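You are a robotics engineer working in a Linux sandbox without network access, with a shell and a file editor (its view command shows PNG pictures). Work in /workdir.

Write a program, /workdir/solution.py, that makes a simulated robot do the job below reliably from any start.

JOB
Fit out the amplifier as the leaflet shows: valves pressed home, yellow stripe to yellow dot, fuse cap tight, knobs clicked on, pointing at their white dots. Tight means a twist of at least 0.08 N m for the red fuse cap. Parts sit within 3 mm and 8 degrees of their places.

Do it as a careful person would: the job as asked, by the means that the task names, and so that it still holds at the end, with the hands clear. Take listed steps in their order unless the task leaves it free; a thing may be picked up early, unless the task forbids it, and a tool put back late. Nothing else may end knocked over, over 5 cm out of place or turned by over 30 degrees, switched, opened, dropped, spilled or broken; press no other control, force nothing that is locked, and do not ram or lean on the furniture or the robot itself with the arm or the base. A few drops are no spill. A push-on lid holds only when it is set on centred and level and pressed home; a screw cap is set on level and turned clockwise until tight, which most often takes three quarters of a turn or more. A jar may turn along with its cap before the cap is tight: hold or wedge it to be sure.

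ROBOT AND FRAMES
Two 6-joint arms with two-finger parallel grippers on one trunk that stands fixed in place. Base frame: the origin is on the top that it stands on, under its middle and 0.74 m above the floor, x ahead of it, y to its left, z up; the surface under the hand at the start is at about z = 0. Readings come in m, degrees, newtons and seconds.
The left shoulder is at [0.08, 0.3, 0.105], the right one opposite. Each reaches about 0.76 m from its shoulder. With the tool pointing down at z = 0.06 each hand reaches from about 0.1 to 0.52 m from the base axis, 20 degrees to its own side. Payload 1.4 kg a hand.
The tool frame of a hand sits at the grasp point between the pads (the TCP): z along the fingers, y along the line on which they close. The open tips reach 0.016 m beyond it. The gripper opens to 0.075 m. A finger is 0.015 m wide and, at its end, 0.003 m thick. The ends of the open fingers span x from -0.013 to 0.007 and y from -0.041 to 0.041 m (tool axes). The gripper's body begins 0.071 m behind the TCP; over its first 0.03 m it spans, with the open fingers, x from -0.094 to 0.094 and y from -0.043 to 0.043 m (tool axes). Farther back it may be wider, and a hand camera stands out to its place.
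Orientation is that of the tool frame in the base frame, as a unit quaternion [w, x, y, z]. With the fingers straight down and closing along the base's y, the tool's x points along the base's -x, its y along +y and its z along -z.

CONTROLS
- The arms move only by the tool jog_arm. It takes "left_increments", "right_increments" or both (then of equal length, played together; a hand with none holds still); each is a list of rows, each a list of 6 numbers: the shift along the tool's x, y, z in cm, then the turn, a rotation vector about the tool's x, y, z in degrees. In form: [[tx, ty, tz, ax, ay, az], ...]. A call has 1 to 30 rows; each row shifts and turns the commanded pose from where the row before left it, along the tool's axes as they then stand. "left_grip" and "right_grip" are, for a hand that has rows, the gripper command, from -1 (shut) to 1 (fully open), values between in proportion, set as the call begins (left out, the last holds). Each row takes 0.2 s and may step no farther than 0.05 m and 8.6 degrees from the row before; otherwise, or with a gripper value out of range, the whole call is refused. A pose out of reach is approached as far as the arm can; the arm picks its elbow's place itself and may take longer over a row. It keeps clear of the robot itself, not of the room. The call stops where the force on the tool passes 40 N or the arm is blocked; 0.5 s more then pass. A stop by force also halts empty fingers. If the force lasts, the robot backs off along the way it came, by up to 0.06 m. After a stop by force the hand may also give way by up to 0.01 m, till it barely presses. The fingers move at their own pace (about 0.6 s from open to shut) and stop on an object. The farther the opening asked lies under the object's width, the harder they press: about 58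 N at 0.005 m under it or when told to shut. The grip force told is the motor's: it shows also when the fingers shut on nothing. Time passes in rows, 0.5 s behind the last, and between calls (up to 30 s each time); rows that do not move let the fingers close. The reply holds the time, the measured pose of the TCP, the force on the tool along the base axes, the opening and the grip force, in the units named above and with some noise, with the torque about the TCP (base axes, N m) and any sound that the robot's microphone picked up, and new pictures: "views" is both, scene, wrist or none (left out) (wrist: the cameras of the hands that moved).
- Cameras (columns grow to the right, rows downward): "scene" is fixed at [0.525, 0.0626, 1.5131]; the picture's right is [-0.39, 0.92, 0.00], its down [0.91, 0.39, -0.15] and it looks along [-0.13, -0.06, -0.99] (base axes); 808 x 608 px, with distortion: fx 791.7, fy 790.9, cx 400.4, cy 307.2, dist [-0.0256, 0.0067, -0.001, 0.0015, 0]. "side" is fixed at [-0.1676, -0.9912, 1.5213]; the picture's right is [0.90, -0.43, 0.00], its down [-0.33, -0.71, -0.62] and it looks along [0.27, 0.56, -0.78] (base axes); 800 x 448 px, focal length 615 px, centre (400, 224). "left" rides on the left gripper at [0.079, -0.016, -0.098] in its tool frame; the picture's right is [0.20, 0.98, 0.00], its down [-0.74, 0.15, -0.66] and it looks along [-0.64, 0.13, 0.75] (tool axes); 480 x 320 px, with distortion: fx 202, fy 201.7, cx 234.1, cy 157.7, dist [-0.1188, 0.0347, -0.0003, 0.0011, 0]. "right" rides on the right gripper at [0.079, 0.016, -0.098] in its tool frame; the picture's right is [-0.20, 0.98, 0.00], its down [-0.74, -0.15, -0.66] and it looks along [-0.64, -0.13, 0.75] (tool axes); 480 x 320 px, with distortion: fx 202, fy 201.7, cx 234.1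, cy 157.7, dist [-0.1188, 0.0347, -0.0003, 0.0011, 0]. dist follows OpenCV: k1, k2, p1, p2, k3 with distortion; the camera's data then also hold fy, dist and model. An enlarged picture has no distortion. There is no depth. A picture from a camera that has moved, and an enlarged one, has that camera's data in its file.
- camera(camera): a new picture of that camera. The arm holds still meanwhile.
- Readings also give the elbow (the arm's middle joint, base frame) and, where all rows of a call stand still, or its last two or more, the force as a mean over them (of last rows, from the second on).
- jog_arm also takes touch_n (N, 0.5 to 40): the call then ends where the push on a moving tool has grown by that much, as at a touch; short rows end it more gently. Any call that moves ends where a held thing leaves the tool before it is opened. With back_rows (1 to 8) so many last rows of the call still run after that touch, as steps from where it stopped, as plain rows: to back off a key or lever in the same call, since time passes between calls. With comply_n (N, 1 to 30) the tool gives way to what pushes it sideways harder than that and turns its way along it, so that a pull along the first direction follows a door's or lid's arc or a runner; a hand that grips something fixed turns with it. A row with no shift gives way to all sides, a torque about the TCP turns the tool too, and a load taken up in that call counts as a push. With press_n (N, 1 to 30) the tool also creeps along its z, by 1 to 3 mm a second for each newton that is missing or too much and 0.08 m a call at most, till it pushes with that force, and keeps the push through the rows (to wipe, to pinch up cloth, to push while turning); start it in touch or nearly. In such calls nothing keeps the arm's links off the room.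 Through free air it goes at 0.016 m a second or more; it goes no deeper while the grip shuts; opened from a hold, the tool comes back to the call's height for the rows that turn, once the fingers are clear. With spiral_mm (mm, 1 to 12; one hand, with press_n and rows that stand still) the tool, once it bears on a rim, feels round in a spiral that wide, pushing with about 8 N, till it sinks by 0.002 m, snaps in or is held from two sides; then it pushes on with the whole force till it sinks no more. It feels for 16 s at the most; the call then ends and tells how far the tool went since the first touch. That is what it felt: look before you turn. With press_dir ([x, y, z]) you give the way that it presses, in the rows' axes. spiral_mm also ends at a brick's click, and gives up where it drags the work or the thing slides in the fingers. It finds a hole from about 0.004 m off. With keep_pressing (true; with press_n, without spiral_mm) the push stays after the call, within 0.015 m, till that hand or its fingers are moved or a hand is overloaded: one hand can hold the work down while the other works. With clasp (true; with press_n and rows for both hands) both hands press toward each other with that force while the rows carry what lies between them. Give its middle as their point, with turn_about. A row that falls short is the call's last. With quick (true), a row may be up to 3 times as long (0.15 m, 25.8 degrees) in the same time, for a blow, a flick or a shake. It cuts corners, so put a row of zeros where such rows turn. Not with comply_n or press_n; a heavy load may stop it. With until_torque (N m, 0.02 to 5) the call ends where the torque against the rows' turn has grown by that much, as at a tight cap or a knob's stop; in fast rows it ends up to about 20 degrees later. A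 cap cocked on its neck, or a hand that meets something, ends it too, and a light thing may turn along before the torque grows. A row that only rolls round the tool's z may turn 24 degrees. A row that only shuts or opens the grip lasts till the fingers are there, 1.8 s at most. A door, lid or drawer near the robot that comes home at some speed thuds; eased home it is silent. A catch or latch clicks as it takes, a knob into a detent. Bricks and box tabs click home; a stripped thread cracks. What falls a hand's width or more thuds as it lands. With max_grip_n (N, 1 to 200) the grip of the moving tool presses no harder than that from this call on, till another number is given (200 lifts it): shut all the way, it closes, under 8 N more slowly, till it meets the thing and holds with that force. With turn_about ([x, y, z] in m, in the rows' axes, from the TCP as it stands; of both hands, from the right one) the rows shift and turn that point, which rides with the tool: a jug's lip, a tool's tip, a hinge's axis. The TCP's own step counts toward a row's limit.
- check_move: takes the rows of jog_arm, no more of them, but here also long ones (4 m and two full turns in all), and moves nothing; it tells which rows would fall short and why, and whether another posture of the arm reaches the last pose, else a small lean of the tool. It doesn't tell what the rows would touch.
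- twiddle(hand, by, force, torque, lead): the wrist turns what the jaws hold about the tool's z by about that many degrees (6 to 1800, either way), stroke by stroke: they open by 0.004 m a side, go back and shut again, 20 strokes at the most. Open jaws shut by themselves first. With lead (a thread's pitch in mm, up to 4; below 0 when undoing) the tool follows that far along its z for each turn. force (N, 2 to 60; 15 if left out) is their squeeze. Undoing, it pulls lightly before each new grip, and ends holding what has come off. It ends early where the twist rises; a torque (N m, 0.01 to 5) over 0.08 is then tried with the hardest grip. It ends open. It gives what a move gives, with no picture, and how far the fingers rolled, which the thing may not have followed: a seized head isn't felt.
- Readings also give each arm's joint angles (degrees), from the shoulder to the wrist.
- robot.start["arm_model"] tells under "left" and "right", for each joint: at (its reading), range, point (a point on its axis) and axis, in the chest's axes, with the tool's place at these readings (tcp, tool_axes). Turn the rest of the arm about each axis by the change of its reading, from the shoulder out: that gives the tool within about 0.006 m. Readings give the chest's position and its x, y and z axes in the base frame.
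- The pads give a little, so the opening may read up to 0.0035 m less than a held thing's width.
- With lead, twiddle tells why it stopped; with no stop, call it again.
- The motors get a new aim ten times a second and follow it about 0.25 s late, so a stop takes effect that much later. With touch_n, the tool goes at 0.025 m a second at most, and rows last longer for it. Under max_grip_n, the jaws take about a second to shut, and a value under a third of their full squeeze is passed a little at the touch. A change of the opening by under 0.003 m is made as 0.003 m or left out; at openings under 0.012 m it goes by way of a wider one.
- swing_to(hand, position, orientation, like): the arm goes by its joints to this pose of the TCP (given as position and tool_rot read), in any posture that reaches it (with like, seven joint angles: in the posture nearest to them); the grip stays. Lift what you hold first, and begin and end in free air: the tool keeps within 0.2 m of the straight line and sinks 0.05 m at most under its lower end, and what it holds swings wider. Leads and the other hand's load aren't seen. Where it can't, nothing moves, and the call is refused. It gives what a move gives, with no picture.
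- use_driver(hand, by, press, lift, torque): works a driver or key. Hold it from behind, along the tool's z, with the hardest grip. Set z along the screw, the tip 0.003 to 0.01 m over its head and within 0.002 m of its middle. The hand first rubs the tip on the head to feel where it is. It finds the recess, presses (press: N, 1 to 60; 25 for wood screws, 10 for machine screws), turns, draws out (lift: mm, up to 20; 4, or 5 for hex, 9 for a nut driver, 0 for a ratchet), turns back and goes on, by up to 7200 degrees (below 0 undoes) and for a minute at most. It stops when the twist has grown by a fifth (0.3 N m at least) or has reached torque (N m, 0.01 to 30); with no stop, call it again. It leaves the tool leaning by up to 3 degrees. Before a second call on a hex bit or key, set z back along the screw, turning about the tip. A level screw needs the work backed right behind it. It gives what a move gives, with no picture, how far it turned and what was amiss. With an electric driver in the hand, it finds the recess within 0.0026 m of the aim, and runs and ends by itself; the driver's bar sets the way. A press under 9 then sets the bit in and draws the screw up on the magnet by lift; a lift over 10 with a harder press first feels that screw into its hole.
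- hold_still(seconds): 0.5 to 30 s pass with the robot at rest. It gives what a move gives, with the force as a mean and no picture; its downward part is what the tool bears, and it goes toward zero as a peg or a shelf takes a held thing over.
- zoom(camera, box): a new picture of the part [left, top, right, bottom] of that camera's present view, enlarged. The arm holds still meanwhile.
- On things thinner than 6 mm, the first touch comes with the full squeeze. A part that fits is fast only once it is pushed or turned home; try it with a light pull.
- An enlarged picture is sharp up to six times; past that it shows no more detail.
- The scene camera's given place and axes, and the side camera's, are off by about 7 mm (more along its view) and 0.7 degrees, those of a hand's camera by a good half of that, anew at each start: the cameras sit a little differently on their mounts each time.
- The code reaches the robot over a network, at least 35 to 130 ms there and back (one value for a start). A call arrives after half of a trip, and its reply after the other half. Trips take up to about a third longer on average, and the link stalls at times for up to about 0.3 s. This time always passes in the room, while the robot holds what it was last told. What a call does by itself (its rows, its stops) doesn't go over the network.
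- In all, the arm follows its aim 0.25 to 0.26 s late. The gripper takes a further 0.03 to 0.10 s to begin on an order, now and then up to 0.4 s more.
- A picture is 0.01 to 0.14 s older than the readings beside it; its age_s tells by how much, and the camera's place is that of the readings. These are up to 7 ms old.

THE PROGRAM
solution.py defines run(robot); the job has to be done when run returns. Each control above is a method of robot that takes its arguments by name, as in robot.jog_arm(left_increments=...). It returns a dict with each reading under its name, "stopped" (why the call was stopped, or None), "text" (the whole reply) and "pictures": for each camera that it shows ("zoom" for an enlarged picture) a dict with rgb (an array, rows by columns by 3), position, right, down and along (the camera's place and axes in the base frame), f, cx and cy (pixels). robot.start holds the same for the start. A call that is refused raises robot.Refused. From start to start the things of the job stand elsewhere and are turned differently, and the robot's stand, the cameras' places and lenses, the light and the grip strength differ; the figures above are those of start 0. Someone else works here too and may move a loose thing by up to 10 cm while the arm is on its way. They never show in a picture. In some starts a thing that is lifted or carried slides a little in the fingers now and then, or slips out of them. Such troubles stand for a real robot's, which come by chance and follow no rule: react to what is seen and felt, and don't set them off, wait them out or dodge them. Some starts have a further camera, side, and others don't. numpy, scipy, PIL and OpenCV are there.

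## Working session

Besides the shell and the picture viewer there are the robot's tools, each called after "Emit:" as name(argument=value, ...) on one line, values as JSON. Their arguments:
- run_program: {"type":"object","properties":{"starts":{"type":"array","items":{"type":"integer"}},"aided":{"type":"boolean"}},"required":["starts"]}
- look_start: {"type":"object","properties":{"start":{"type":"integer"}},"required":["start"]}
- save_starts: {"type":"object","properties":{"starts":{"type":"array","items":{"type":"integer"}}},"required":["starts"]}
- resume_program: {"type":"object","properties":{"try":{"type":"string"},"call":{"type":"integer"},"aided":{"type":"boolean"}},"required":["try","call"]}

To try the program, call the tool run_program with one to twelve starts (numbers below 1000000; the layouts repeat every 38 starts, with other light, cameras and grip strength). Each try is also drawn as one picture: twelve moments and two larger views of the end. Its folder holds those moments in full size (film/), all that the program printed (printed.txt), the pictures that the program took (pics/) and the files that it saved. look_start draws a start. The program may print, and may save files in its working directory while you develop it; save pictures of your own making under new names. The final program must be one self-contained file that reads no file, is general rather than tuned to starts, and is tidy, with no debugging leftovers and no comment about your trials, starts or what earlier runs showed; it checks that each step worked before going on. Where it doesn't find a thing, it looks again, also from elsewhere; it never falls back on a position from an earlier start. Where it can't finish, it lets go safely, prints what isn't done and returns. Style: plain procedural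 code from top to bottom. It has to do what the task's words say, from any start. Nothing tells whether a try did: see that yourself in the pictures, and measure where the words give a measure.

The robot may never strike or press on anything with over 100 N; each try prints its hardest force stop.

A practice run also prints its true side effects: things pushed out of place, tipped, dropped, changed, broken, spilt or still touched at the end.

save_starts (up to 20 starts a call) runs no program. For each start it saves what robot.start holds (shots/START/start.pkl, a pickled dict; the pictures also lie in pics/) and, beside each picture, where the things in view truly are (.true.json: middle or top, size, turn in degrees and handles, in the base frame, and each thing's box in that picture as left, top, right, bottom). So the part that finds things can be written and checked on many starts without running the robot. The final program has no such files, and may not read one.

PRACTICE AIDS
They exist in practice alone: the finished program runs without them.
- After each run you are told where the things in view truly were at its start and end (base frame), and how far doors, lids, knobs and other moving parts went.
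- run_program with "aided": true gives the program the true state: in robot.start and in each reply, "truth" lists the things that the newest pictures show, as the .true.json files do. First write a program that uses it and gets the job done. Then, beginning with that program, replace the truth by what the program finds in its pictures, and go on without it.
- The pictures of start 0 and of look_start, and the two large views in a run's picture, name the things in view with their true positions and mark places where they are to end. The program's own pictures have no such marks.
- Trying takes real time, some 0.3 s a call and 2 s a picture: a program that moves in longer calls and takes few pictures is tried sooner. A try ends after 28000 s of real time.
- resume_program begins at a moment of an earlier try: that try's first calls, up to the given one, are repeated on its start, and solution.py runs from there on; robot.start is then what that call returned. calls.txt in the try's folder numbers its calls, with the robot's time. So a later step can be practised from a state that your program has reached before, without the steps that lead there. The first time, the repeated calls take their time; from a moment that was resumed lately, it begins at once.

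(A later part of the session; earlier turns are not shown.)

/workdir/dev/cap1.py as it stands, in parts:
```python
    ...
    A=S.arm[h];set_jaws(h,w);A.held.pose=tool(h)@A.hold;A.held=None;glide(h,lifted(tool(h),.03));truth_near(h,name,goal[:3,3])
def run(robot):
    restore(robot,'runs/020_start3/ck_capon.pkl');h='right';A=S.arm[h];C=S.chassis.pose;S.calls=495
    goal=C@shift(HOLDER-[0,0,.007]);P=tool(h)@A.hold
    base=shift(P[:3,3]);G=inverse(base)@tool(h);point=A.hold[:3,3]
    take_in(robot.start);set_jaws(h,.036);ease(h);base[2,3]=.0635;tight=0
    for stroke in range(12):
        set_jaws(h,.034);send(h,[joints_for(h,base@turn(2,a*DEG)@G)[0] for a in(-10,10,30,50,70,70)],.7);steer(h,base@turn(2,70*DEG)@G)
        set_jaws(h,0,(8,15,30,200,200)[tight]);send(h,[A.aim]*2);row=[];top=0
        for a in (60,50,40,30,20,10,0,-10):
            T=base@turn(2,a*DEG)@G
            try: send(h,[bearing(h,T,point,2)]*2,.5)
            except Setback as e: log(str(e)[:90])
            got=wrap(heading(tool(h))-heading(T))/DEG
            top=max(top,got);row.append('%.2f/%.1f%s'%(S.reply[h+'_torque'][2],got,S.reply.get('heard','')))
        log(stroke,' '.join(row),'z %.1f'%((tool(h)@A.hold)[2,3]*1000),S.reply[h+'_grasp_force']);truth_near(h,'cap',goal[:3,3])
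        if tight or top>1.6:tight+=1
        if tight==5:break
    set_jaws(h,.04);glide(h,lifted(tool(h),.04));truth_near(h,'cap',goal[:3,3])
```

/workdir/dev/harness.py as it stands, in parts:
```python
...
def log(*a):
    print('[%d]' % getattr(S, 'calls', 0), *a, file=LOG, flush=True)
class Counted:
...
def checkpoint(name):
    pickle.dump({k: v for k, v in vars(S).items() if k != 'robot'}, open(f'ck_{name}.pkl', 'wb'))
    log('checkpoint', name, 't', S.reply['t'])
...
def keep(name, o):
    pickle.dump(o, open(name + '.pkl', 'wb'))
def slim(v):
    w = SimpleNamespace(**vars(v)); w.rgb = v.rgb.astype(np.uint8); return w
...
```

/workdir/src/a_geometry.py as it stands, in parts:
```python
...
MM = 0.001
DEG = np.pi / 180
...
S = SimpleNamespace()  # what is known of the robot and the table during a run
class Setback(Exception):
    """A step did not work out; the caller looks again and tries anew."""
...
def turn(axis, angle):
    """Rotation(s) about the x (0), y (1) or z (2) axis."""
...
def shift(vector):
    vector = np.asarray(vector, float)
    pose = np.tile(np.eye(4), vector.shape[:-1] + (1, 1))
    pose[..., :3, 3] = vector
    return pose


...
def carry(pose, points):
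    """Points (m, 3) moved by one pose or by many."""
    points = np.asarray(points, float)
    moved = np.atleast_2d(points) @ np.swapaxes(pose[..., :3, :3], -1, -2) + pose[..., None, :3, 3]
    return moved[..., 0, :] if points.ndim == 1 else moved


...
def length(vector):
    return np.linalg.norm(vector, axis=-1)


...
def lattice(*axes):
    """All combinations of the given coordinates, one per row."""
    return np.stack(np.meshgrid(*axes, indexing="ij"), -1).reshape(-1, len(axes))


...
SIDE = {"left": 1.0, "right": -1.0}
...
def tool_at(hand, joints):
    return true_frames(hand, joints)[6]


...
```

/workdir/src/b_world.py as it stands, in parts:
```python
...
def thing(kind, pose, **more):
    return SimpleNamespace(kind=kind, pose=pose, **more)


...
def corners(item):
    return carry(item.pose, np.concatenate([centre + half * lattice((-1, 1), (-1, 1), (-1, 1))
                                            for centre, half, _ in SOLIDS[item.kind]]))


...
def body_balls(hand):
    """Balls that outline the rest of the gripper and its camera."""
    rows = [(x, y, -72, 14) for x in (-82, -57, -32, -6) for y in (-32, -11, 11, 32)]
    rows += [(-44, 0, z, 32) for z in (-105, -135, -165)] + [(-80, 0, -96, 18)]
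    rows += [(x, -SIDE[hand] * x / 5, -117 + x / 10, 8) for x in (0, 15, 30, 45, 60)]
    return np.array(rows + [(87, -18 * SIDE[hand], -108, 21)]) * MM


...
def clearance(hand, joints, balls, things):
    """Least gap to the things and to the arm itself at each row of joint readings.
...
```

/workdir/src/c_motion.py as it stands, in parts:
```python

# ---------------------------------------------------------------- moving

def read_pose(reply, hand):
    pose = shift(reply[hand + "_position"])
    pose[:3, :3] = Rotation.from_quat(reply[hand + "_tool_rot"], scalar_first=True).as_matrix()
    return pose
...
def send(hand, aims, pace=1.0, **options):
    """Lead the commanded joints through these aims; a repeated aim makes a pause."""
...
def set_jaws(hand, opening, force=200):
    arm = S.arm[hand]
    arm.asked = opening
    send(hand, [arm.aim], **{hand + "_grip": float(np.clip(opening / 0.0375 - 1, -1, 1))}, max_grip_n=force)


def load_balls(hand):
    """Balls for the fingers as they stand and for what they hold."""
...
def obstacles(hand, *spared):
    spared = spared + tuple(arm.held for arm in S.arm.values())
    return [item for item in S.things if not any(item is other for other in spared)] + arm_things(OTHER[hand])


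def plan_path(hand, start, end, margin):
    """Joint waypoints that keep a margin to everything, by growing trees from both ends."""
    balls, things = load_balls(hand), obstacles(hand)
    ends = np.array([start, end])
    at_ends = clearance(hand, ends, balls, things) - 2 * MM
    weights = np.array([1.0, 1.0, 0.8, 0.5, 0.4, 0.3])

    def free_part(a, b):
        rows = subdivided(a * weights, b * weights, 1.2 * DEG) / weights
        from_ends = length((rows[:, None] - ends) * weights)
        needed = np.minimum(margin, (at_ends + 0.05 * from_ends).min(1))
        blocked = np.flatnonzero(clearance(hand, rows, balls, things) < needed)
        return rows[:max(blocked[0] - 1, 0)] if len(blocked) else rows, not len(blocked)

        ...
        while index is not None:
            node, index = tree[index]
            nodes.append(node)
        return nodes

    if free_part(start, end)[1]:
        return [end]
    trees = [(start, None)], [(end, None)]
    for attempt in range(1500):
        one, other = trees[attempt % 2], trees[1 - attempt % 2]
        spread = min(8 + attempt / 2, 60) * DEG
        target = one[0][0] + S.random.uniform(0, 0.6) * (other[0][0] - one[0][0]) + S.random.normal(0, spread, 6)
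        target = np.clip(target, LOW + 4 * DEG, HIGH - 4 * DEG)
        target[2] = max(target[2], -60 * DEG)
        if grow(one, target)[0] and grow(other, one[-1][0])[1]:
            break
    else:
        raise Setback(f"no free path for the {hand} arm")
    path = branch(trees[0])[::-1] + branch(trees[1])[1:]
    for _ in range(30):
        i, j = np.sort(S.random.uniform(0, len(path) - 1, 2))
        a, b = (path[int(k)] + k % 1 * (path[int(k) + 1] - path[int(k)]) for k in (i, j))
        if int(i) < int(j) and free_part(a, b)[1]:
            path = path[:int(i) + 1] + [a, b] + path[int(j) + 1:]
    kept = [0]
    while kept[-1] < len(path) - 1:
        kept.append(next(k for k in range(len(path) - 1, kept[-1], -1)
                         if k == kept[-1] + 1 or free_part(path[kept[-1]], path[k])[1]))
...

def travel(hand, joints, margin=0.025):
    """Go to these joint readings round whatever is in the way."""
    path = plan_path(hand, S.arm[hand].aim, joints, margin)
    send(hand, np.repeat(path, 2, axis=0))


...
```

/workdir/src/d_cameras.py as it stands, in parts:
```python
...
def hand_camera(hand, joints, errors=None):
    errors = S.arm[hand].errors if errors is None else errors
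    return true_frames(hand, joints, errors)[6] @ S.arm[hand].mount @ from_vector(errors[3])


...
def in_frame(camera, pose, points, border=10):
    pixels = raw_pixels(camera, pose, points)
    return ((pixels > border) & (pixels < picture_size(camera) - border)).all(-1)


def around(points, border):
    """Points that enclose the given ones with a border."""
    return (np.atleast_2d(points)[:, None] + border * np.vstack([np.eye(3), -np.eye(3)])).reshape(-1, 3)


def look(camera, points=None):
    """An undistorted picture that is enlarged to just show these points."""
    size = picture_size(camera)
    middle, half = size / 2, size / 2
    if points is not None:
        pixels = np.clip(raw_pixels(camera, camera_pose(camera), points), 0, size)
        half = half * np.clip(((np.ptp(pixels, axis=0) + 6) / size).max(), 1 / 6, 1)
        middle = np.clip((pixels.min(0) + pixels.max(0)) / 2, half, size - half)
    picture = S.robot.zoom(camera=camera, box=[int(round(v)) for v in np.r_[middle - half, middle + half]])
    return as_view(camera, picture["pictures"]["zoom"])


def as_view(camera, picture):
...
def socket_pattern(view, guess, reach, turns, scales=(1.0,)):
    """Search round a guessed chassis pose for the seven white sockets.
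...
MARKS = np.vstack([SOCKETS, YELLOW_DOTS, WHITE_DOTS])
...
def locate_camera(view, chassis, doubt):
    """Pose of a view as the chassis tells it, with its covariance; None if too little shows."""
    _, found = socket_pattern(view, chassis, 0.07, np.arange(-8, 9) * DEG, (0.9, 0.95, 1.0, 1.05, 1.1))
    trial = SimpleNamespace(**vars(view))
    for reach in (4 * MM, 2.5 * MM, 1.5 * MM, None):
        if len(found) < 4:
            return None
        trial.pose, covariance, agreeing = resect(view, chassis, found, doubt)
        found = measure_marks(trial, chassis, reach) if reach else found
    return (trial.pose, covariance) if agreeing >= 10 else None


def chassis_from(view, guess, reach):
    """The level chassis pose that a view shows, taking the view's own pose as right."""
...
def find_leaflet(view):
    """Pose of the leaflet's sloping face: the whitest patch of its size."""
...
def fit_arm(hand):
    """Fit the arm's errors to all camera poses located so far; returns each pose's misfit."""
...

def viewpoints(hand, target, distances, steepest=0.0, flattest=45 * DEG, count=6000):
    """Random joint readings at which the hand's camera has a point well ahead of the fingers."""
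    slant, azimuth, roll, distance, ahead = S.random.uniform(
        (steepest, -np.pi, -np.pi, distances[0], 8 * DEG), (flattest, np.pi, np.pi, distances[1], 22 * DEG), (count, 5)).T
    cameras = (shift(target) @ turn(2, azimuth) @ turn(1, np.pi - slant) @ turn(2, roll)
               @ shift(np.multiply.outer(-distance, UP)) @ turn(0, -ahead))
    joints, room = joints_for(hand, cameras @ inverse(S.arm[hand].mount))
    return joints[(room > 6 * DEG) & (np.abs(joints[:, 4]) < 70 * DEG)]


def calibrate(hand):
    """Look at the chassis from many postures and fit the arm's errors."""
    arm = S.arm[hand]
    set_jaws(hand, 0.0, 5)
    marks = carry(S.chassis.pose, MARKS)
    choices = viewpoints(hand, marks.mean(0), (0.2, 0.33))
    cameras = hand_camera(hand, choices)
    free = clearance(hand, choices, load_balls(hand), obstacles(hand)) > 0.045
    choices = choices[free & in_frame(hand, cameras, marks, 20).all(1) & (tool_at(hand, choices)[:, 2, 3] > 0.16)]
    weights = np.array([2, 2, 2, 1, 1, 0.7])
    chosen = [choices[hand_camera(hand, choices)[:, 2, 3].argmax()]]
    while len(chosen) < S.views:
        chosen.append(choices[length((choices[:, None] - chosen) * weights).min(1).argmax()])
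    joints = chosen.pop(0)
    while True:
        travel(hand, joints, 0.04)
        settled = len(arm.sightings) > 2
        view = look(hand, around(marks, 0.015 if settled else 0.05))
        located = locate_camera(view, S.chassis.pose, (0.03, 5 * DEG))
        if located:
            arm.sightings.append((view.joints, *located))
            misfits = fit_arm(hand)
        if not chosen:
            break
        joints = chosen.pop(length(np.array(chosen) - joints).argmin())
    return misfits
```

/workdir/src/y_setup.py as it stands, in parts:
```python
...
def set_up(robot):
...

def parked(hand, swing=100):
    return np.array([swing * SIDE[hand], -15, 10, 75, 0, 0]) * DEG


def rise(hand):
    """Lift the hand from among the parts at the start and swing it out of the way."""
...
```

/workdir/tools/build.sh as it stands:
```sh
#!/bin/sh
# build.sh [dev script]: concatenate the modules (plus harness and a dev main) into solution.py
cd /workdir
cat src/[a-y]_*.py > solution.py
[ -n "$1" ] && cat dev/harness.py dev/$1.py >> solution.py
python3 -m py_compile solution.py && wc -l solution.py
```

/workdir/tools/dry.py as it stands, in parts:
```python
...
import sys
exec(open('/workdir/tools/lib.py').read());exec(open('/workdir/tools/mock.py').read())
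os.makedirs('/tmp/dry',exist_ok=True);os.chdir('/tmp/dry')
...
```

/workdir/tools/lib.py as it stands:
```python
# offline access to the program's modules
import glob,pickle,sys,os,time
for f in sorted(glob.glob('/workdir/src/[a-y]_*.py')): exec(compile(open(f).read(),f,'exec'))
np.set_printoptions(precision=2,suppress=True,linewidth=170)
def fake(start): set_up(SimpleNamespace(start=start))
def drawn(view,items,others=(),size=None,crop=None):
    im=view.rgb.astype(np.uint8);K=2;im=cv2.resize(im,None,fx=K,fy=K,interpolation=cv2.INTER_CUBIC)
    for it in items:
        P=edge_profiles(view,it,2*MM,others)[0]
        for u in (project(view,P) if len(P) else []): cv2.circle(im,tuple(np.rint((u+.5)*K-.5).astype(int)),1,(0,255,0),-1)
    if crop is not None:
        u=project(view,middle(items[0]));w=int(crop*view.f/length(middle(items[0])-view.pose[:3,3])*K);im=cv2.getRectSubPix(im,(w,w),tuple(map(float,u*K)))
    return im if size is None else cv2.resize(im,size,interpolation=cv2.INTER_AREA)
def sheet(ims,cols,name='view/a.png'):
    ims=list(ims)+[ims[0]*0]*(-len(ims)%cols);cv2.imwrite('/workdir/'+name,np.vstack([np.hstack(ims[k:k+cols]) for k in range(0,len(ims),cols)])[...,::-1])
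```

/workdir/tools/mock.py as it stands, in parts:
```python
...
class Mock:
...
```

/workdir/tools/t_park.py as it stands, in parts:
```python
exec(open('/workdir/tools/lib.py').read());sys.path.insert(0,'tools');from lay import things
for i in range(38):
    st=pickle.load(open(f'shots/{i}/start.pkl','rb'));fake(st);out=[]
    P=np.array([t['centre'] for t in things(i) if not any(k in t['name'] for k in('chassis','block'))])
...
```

View /workdir/view/a.png

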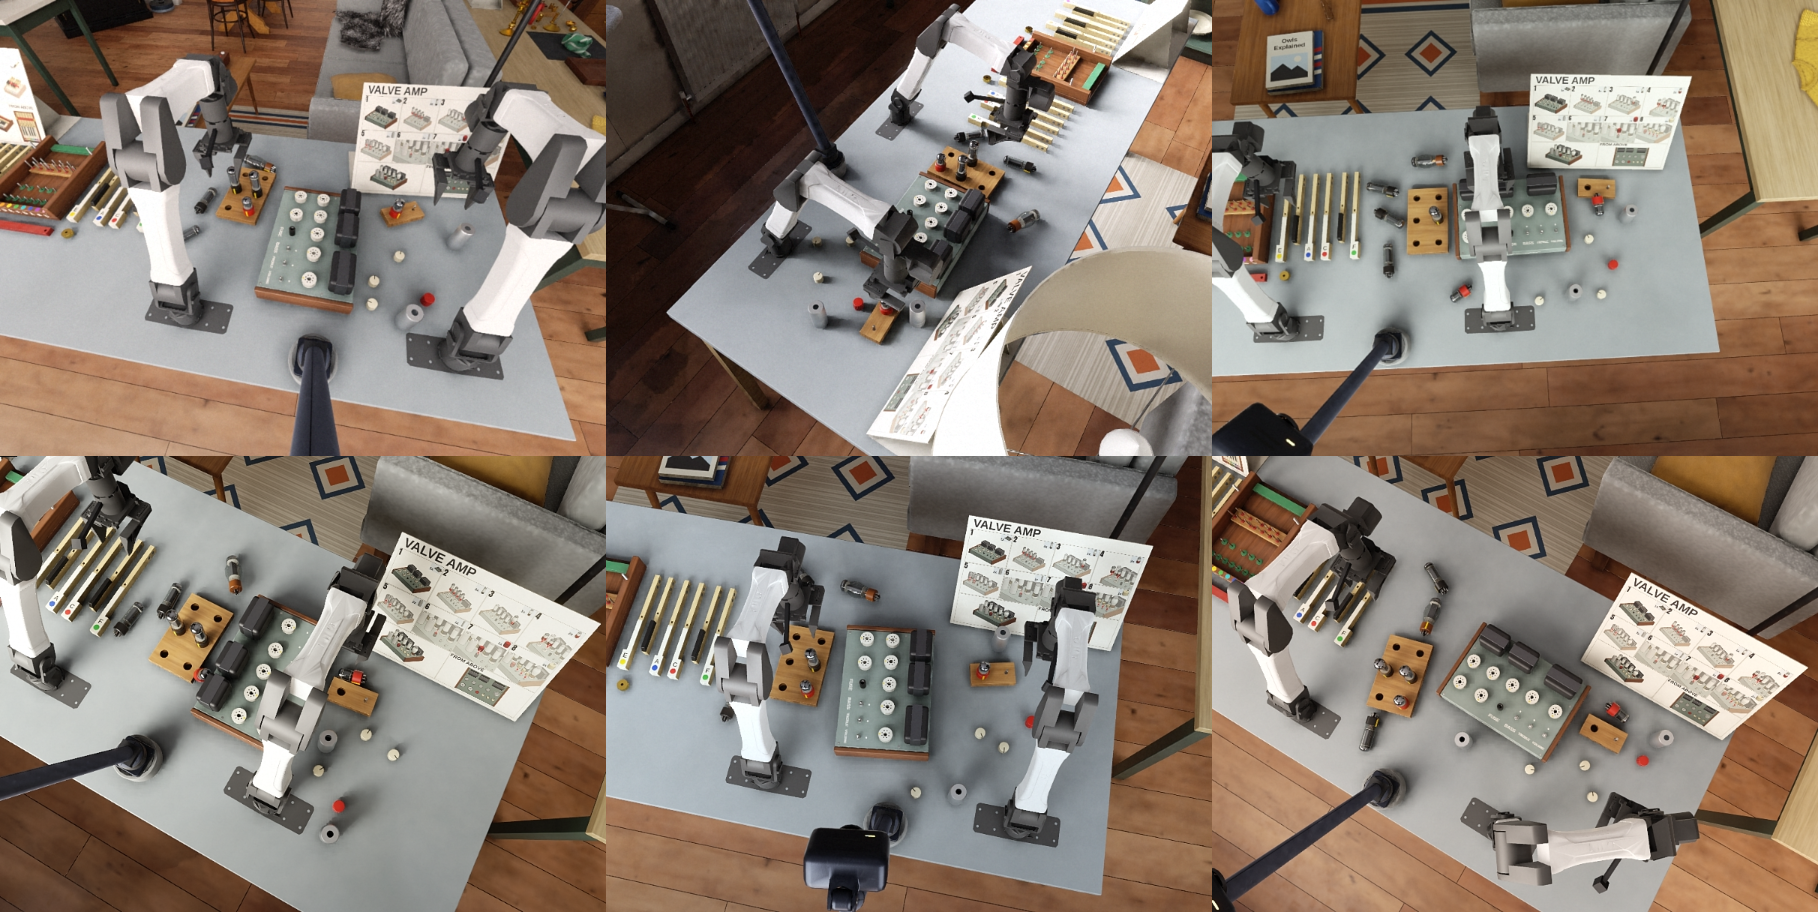

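```bash
cd /workdir && export OMP_NUM_THREADS=1 OPENBLAS_NUM_THREADS=1 && python3 - <<'E'
s=open('src/c_motion.py').read()
s=s.replace('''def plan_path(hand, start, end, margin):
    """Joint waypoints that keep a margin to everything, by growing trees from both ends."""
    balls, things = load_balls(hand), obstacles(hand)
    ends = np.array([start, end])
    at_ends = clearance(hand, ends, balls, things) - 2 * MM
''','''def lowest(hand, joints, balls):
    """Height of the lowest point of the hand and its load."""
    balls = np.vstack([balls, body_balls(hand)])
    return (carry(tool_at(hand, joints), balls[:, :3])[..., 2] - balls[:, 3]).min(-1)


def plan_path(hand, start, end, margin, climb):
    """Joint waypoints that keep a margin to everything, by growing trees from both ends.

    Away from its ends the path climbs (metres per radian) over whatever may stand about unseen.
    """
    balls, things = load_balls(hand), obstacles(hand)
    ends = np.array([start, end])
    at_ends, low_ends = clearance(hand, ends, balls, things) - 2 * MM, lowest(hand, ends, balls) - 2 * MM
''')
s=s.replace('''        blocked = np.flatnonzero(clearance(hand, rows, balls, things) < needed)
''','''        height = np.minimum(HEADROOM, (low_ends + climb * from_ends).min(1))
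        blocked = np.flatnonzero((clearance(hand, rows, balls, things) < needed) | (lowest(hand, rows, balls) < height))
''')
s=s.replace('''    for attempt in range(1500):''','''    for attempt in range(500):''')
s=s.replace('''    else:
        raise Setback(f"no free path for the {hand} arm")
    path = branch''','''    else:
        return None
    path = branch''')
s=s.replace('''def travel(hand, joints, margin=0.025):
    """Go to these joint readings round whatever is in the way."""
    path = plan_path(hand, S.arm[hand].aim, joints, margin)
    send(hand, np.repeat(path, 2, axis=0))
''','''def travel(hand, joints):
    """Go to these joint readings round whatever is in the way."""
    for margin, climb in ((0.03, 0.2), (0.02, 0.05), (0.01, 0.0)):
        path = plan_path(hand, S.arm[hand].aim, joints, margin, climb)
        if path:
            return send(hand, np.repeat(path, 2, axis=0))
    raise Setback(f"no free path for the {hand} arm")
''')
s=s.replace('''# ---------------------------------------------------------------- moving
''','''# ---------------------------------------------------------------- moving

HEADROOM = 0.13  # all loose things are lower than this

''')
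open('src/c_motion.py','w').write(s)
s=open('src/d_cameras.py').read()
a=s.index('def calibrate(hand)')
s=s[:a]+'''def calibrate(hand, count=14):
    """Look at the chassis from many postures and fit the arm's errors."""
    arm = S.arm[hand]
    set_jaws(hand, 0.0, 5)
    marks, balls = carry(S.chassis.pose, MARKS), load_balls(hand)
    for _ in range(3):
        choices = viewpoints(hand, marks.mean(0), (0.2, 0.33), 50 * DEG, 12000)
        choices = choices[(clearance(hand, choices, balls, obstacles(hand)) > 0.045)
                          & (lowest(hand, choices, balls) > HEADROOM + 0.02)
                          & in_frame(hand, hand_camera(hand, choices), marks, 20).all(1)]
        chosen = [choices[lowest(hand, choices, balls).argmax()]]
        while len(chosen) < count:
            chosen.append(choices[length((choices[:, None] - chosen) * [2, 2, 2, 1, 1, 0.7]).min(1).argmax()])
        joints = chosen[0]
        while chosen:
            joints = chosen.pop(length(np.array(chosen) - joints).argmin())
            travel(hand, joints)
            view = look(hand, around(marks, 0.015 if len(arm.sightings) > 2 else 0.05))
            located = locate_camera(view, S.chassis.pose, (0.03, 5 * DEG))
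            if located:
                arm.sightings.append((view.joints, *located))
                misfits = fit_arm(hand)
        if len(arm.sightings) > 0.7 * count and np.median(misfits) < 3:
            return
    raise Setback(f"the {hand} arm could not be calibrated")
'''
s=s.replace('def viewpoints(hand, target, distances, steepest=0.0, flattest=45 * DEG, count=6000):','def viewpoints(hand, target, distances, flattest, count):').replace('(steepest, -np.pi','(0, -np.pi')
open('src/d_cameras.py','w').write(s)
s=open('src/y_setup.py').read()
s=s.replace('swing=100','swing=125')
s+='''

def find_chassis():
    """Fix the frame: find the chassis and the leaflet, and locate the scene camera against the chassis."""
    for swing in (125, 90, 60):
        view = look("scene")
        rough, _ = socket_pattern(view, shift([0.4, 0, 0]), 0.4, np.arange(0, 360, 2) * DEG)
        close = look("scene", corners(thing("chassis", rough)))
        pose = chassis_from(close, rough, 0.03)
        located = pose is not None and locate_camera(close, pose, (0.01, 0.7 * DEG))
        if located:
            S.chassis, S.scene_pose, view.pose = thing("chassis", pose), located[0], located[0]
            S.things = [S.chassis, thing("leaflet", find_leaflet(view))]
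            return
        for hand in SIDE:
            travel(hand, parked(hand, swing - 30))
    raise Setback("the amplifier is not to be seen")
'''
open('src/y_setup.py','w').write(s)
open('dev/surv2.py','w').write('''def run(robot):
    S.calls=0;set_up(Counted(robot));S.truth=robot.start.get('truth');t0=time.process_time()
    for h in SIDE: rise(h)
    find_chassis()
    for h in SIDE:
        calibrate(h);m=fit_arm(h);log(h,len(m),m.round(1),time.process_time()-t0)
        travel(h,parked(h))
    checkpoint('cal')
    V=[look('scene')]
    for x,y in lattice((.17,.47),(-.55,-.28,0,.28,.55)):
        if in_frame('scene',S.scene_pose,np.array([x,y,0]),-100):V.append(look('scene',lattice((x-.17,x+.17),(y-.16,y+.16),[0.02])))
    keep('views',([slim(v) for v in V],S.truth,robot.start.get('truth')))
''')
E
tools/build.sh surv2 && cat > tools/t_cal_paths.py <<'E'
exec(open('/workdir/tools/lib.py').read());exec(open('/workdir/tools/mock.py').read());sys.path.insert(0,'tools');from lay import things
locate_camera=lambda v,c,d:(v.pose,np.eye(6)*1e-8);fit_arm=lambda h:np.zeros(3)
for i in map(int,sys.argv[1:]):
    st=pickle.load(open(f'shots/{i}/start.pkl','rb'));m=Mock(st);set_up(m);t=time.time()
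    c=[t for t in things(i) if 'chassis' in t['name']][0];S.chassis=thing('chassis',shift([*c['centre'][:2],0])@turn(2,c['yaw']*DEG))
    S.things=[S.chassis,thing('leaflet',find_leaflet(as_view('scene',st['pictures']['scene'])))]
    try:
        for h in SIDE:rise(h)
        for h in SIDE:calibrate(h);travel(h,parked(h))
    except Exception as e:print(repr(e))
    print(i,round(m.t),m.n,'%.0fs'%(time.time()-t),end=' | ')
E
(python3 tools/t_cal_paths.py $(seq 0 2 37) > /tmp/a.txt &  python3 tools/t_cal_paths.py $(seq 1 2 37) > /tmp/b.txt; wait; cat /tmp/a.txt /tmp/b.txt)
```

```text
1304 solution.py
0 102 36 1s | 2 100 35 1s | 4 93 36 1s | 6 105 37 1s | 8 105 37 1s | 10 99 35 1s | 12 98 35 1s | 14 100 36 1s | 16 96 34 1s | 18 99 36 1s | 20 100 35 1s | 22 98 36 1s | 24 97 37 1s | 26 97 36 1s | 28 96 35 1s | 30 98 36 1s | 32 97 36 1s | 34 95 35 1s | 36 99 35 1s | 1 98 37 1s | 3 101 37 1s | 5 99 35 1s | 7 98 36 1s | 9 99 36 1s | 11 99 36 1s | 13 92 36 1s | 15 95 37 1s | 17 98 36 1s | 19 104 36 1s | 21 96 36 1s | 23 102 37 1s | 25 97 37 1s | 27 96 35 1s | 29 101 36 1s | 31 97 36 1s | 33 95 36 1s | 35 102 37 1s | 37 97 35 1s | 
```

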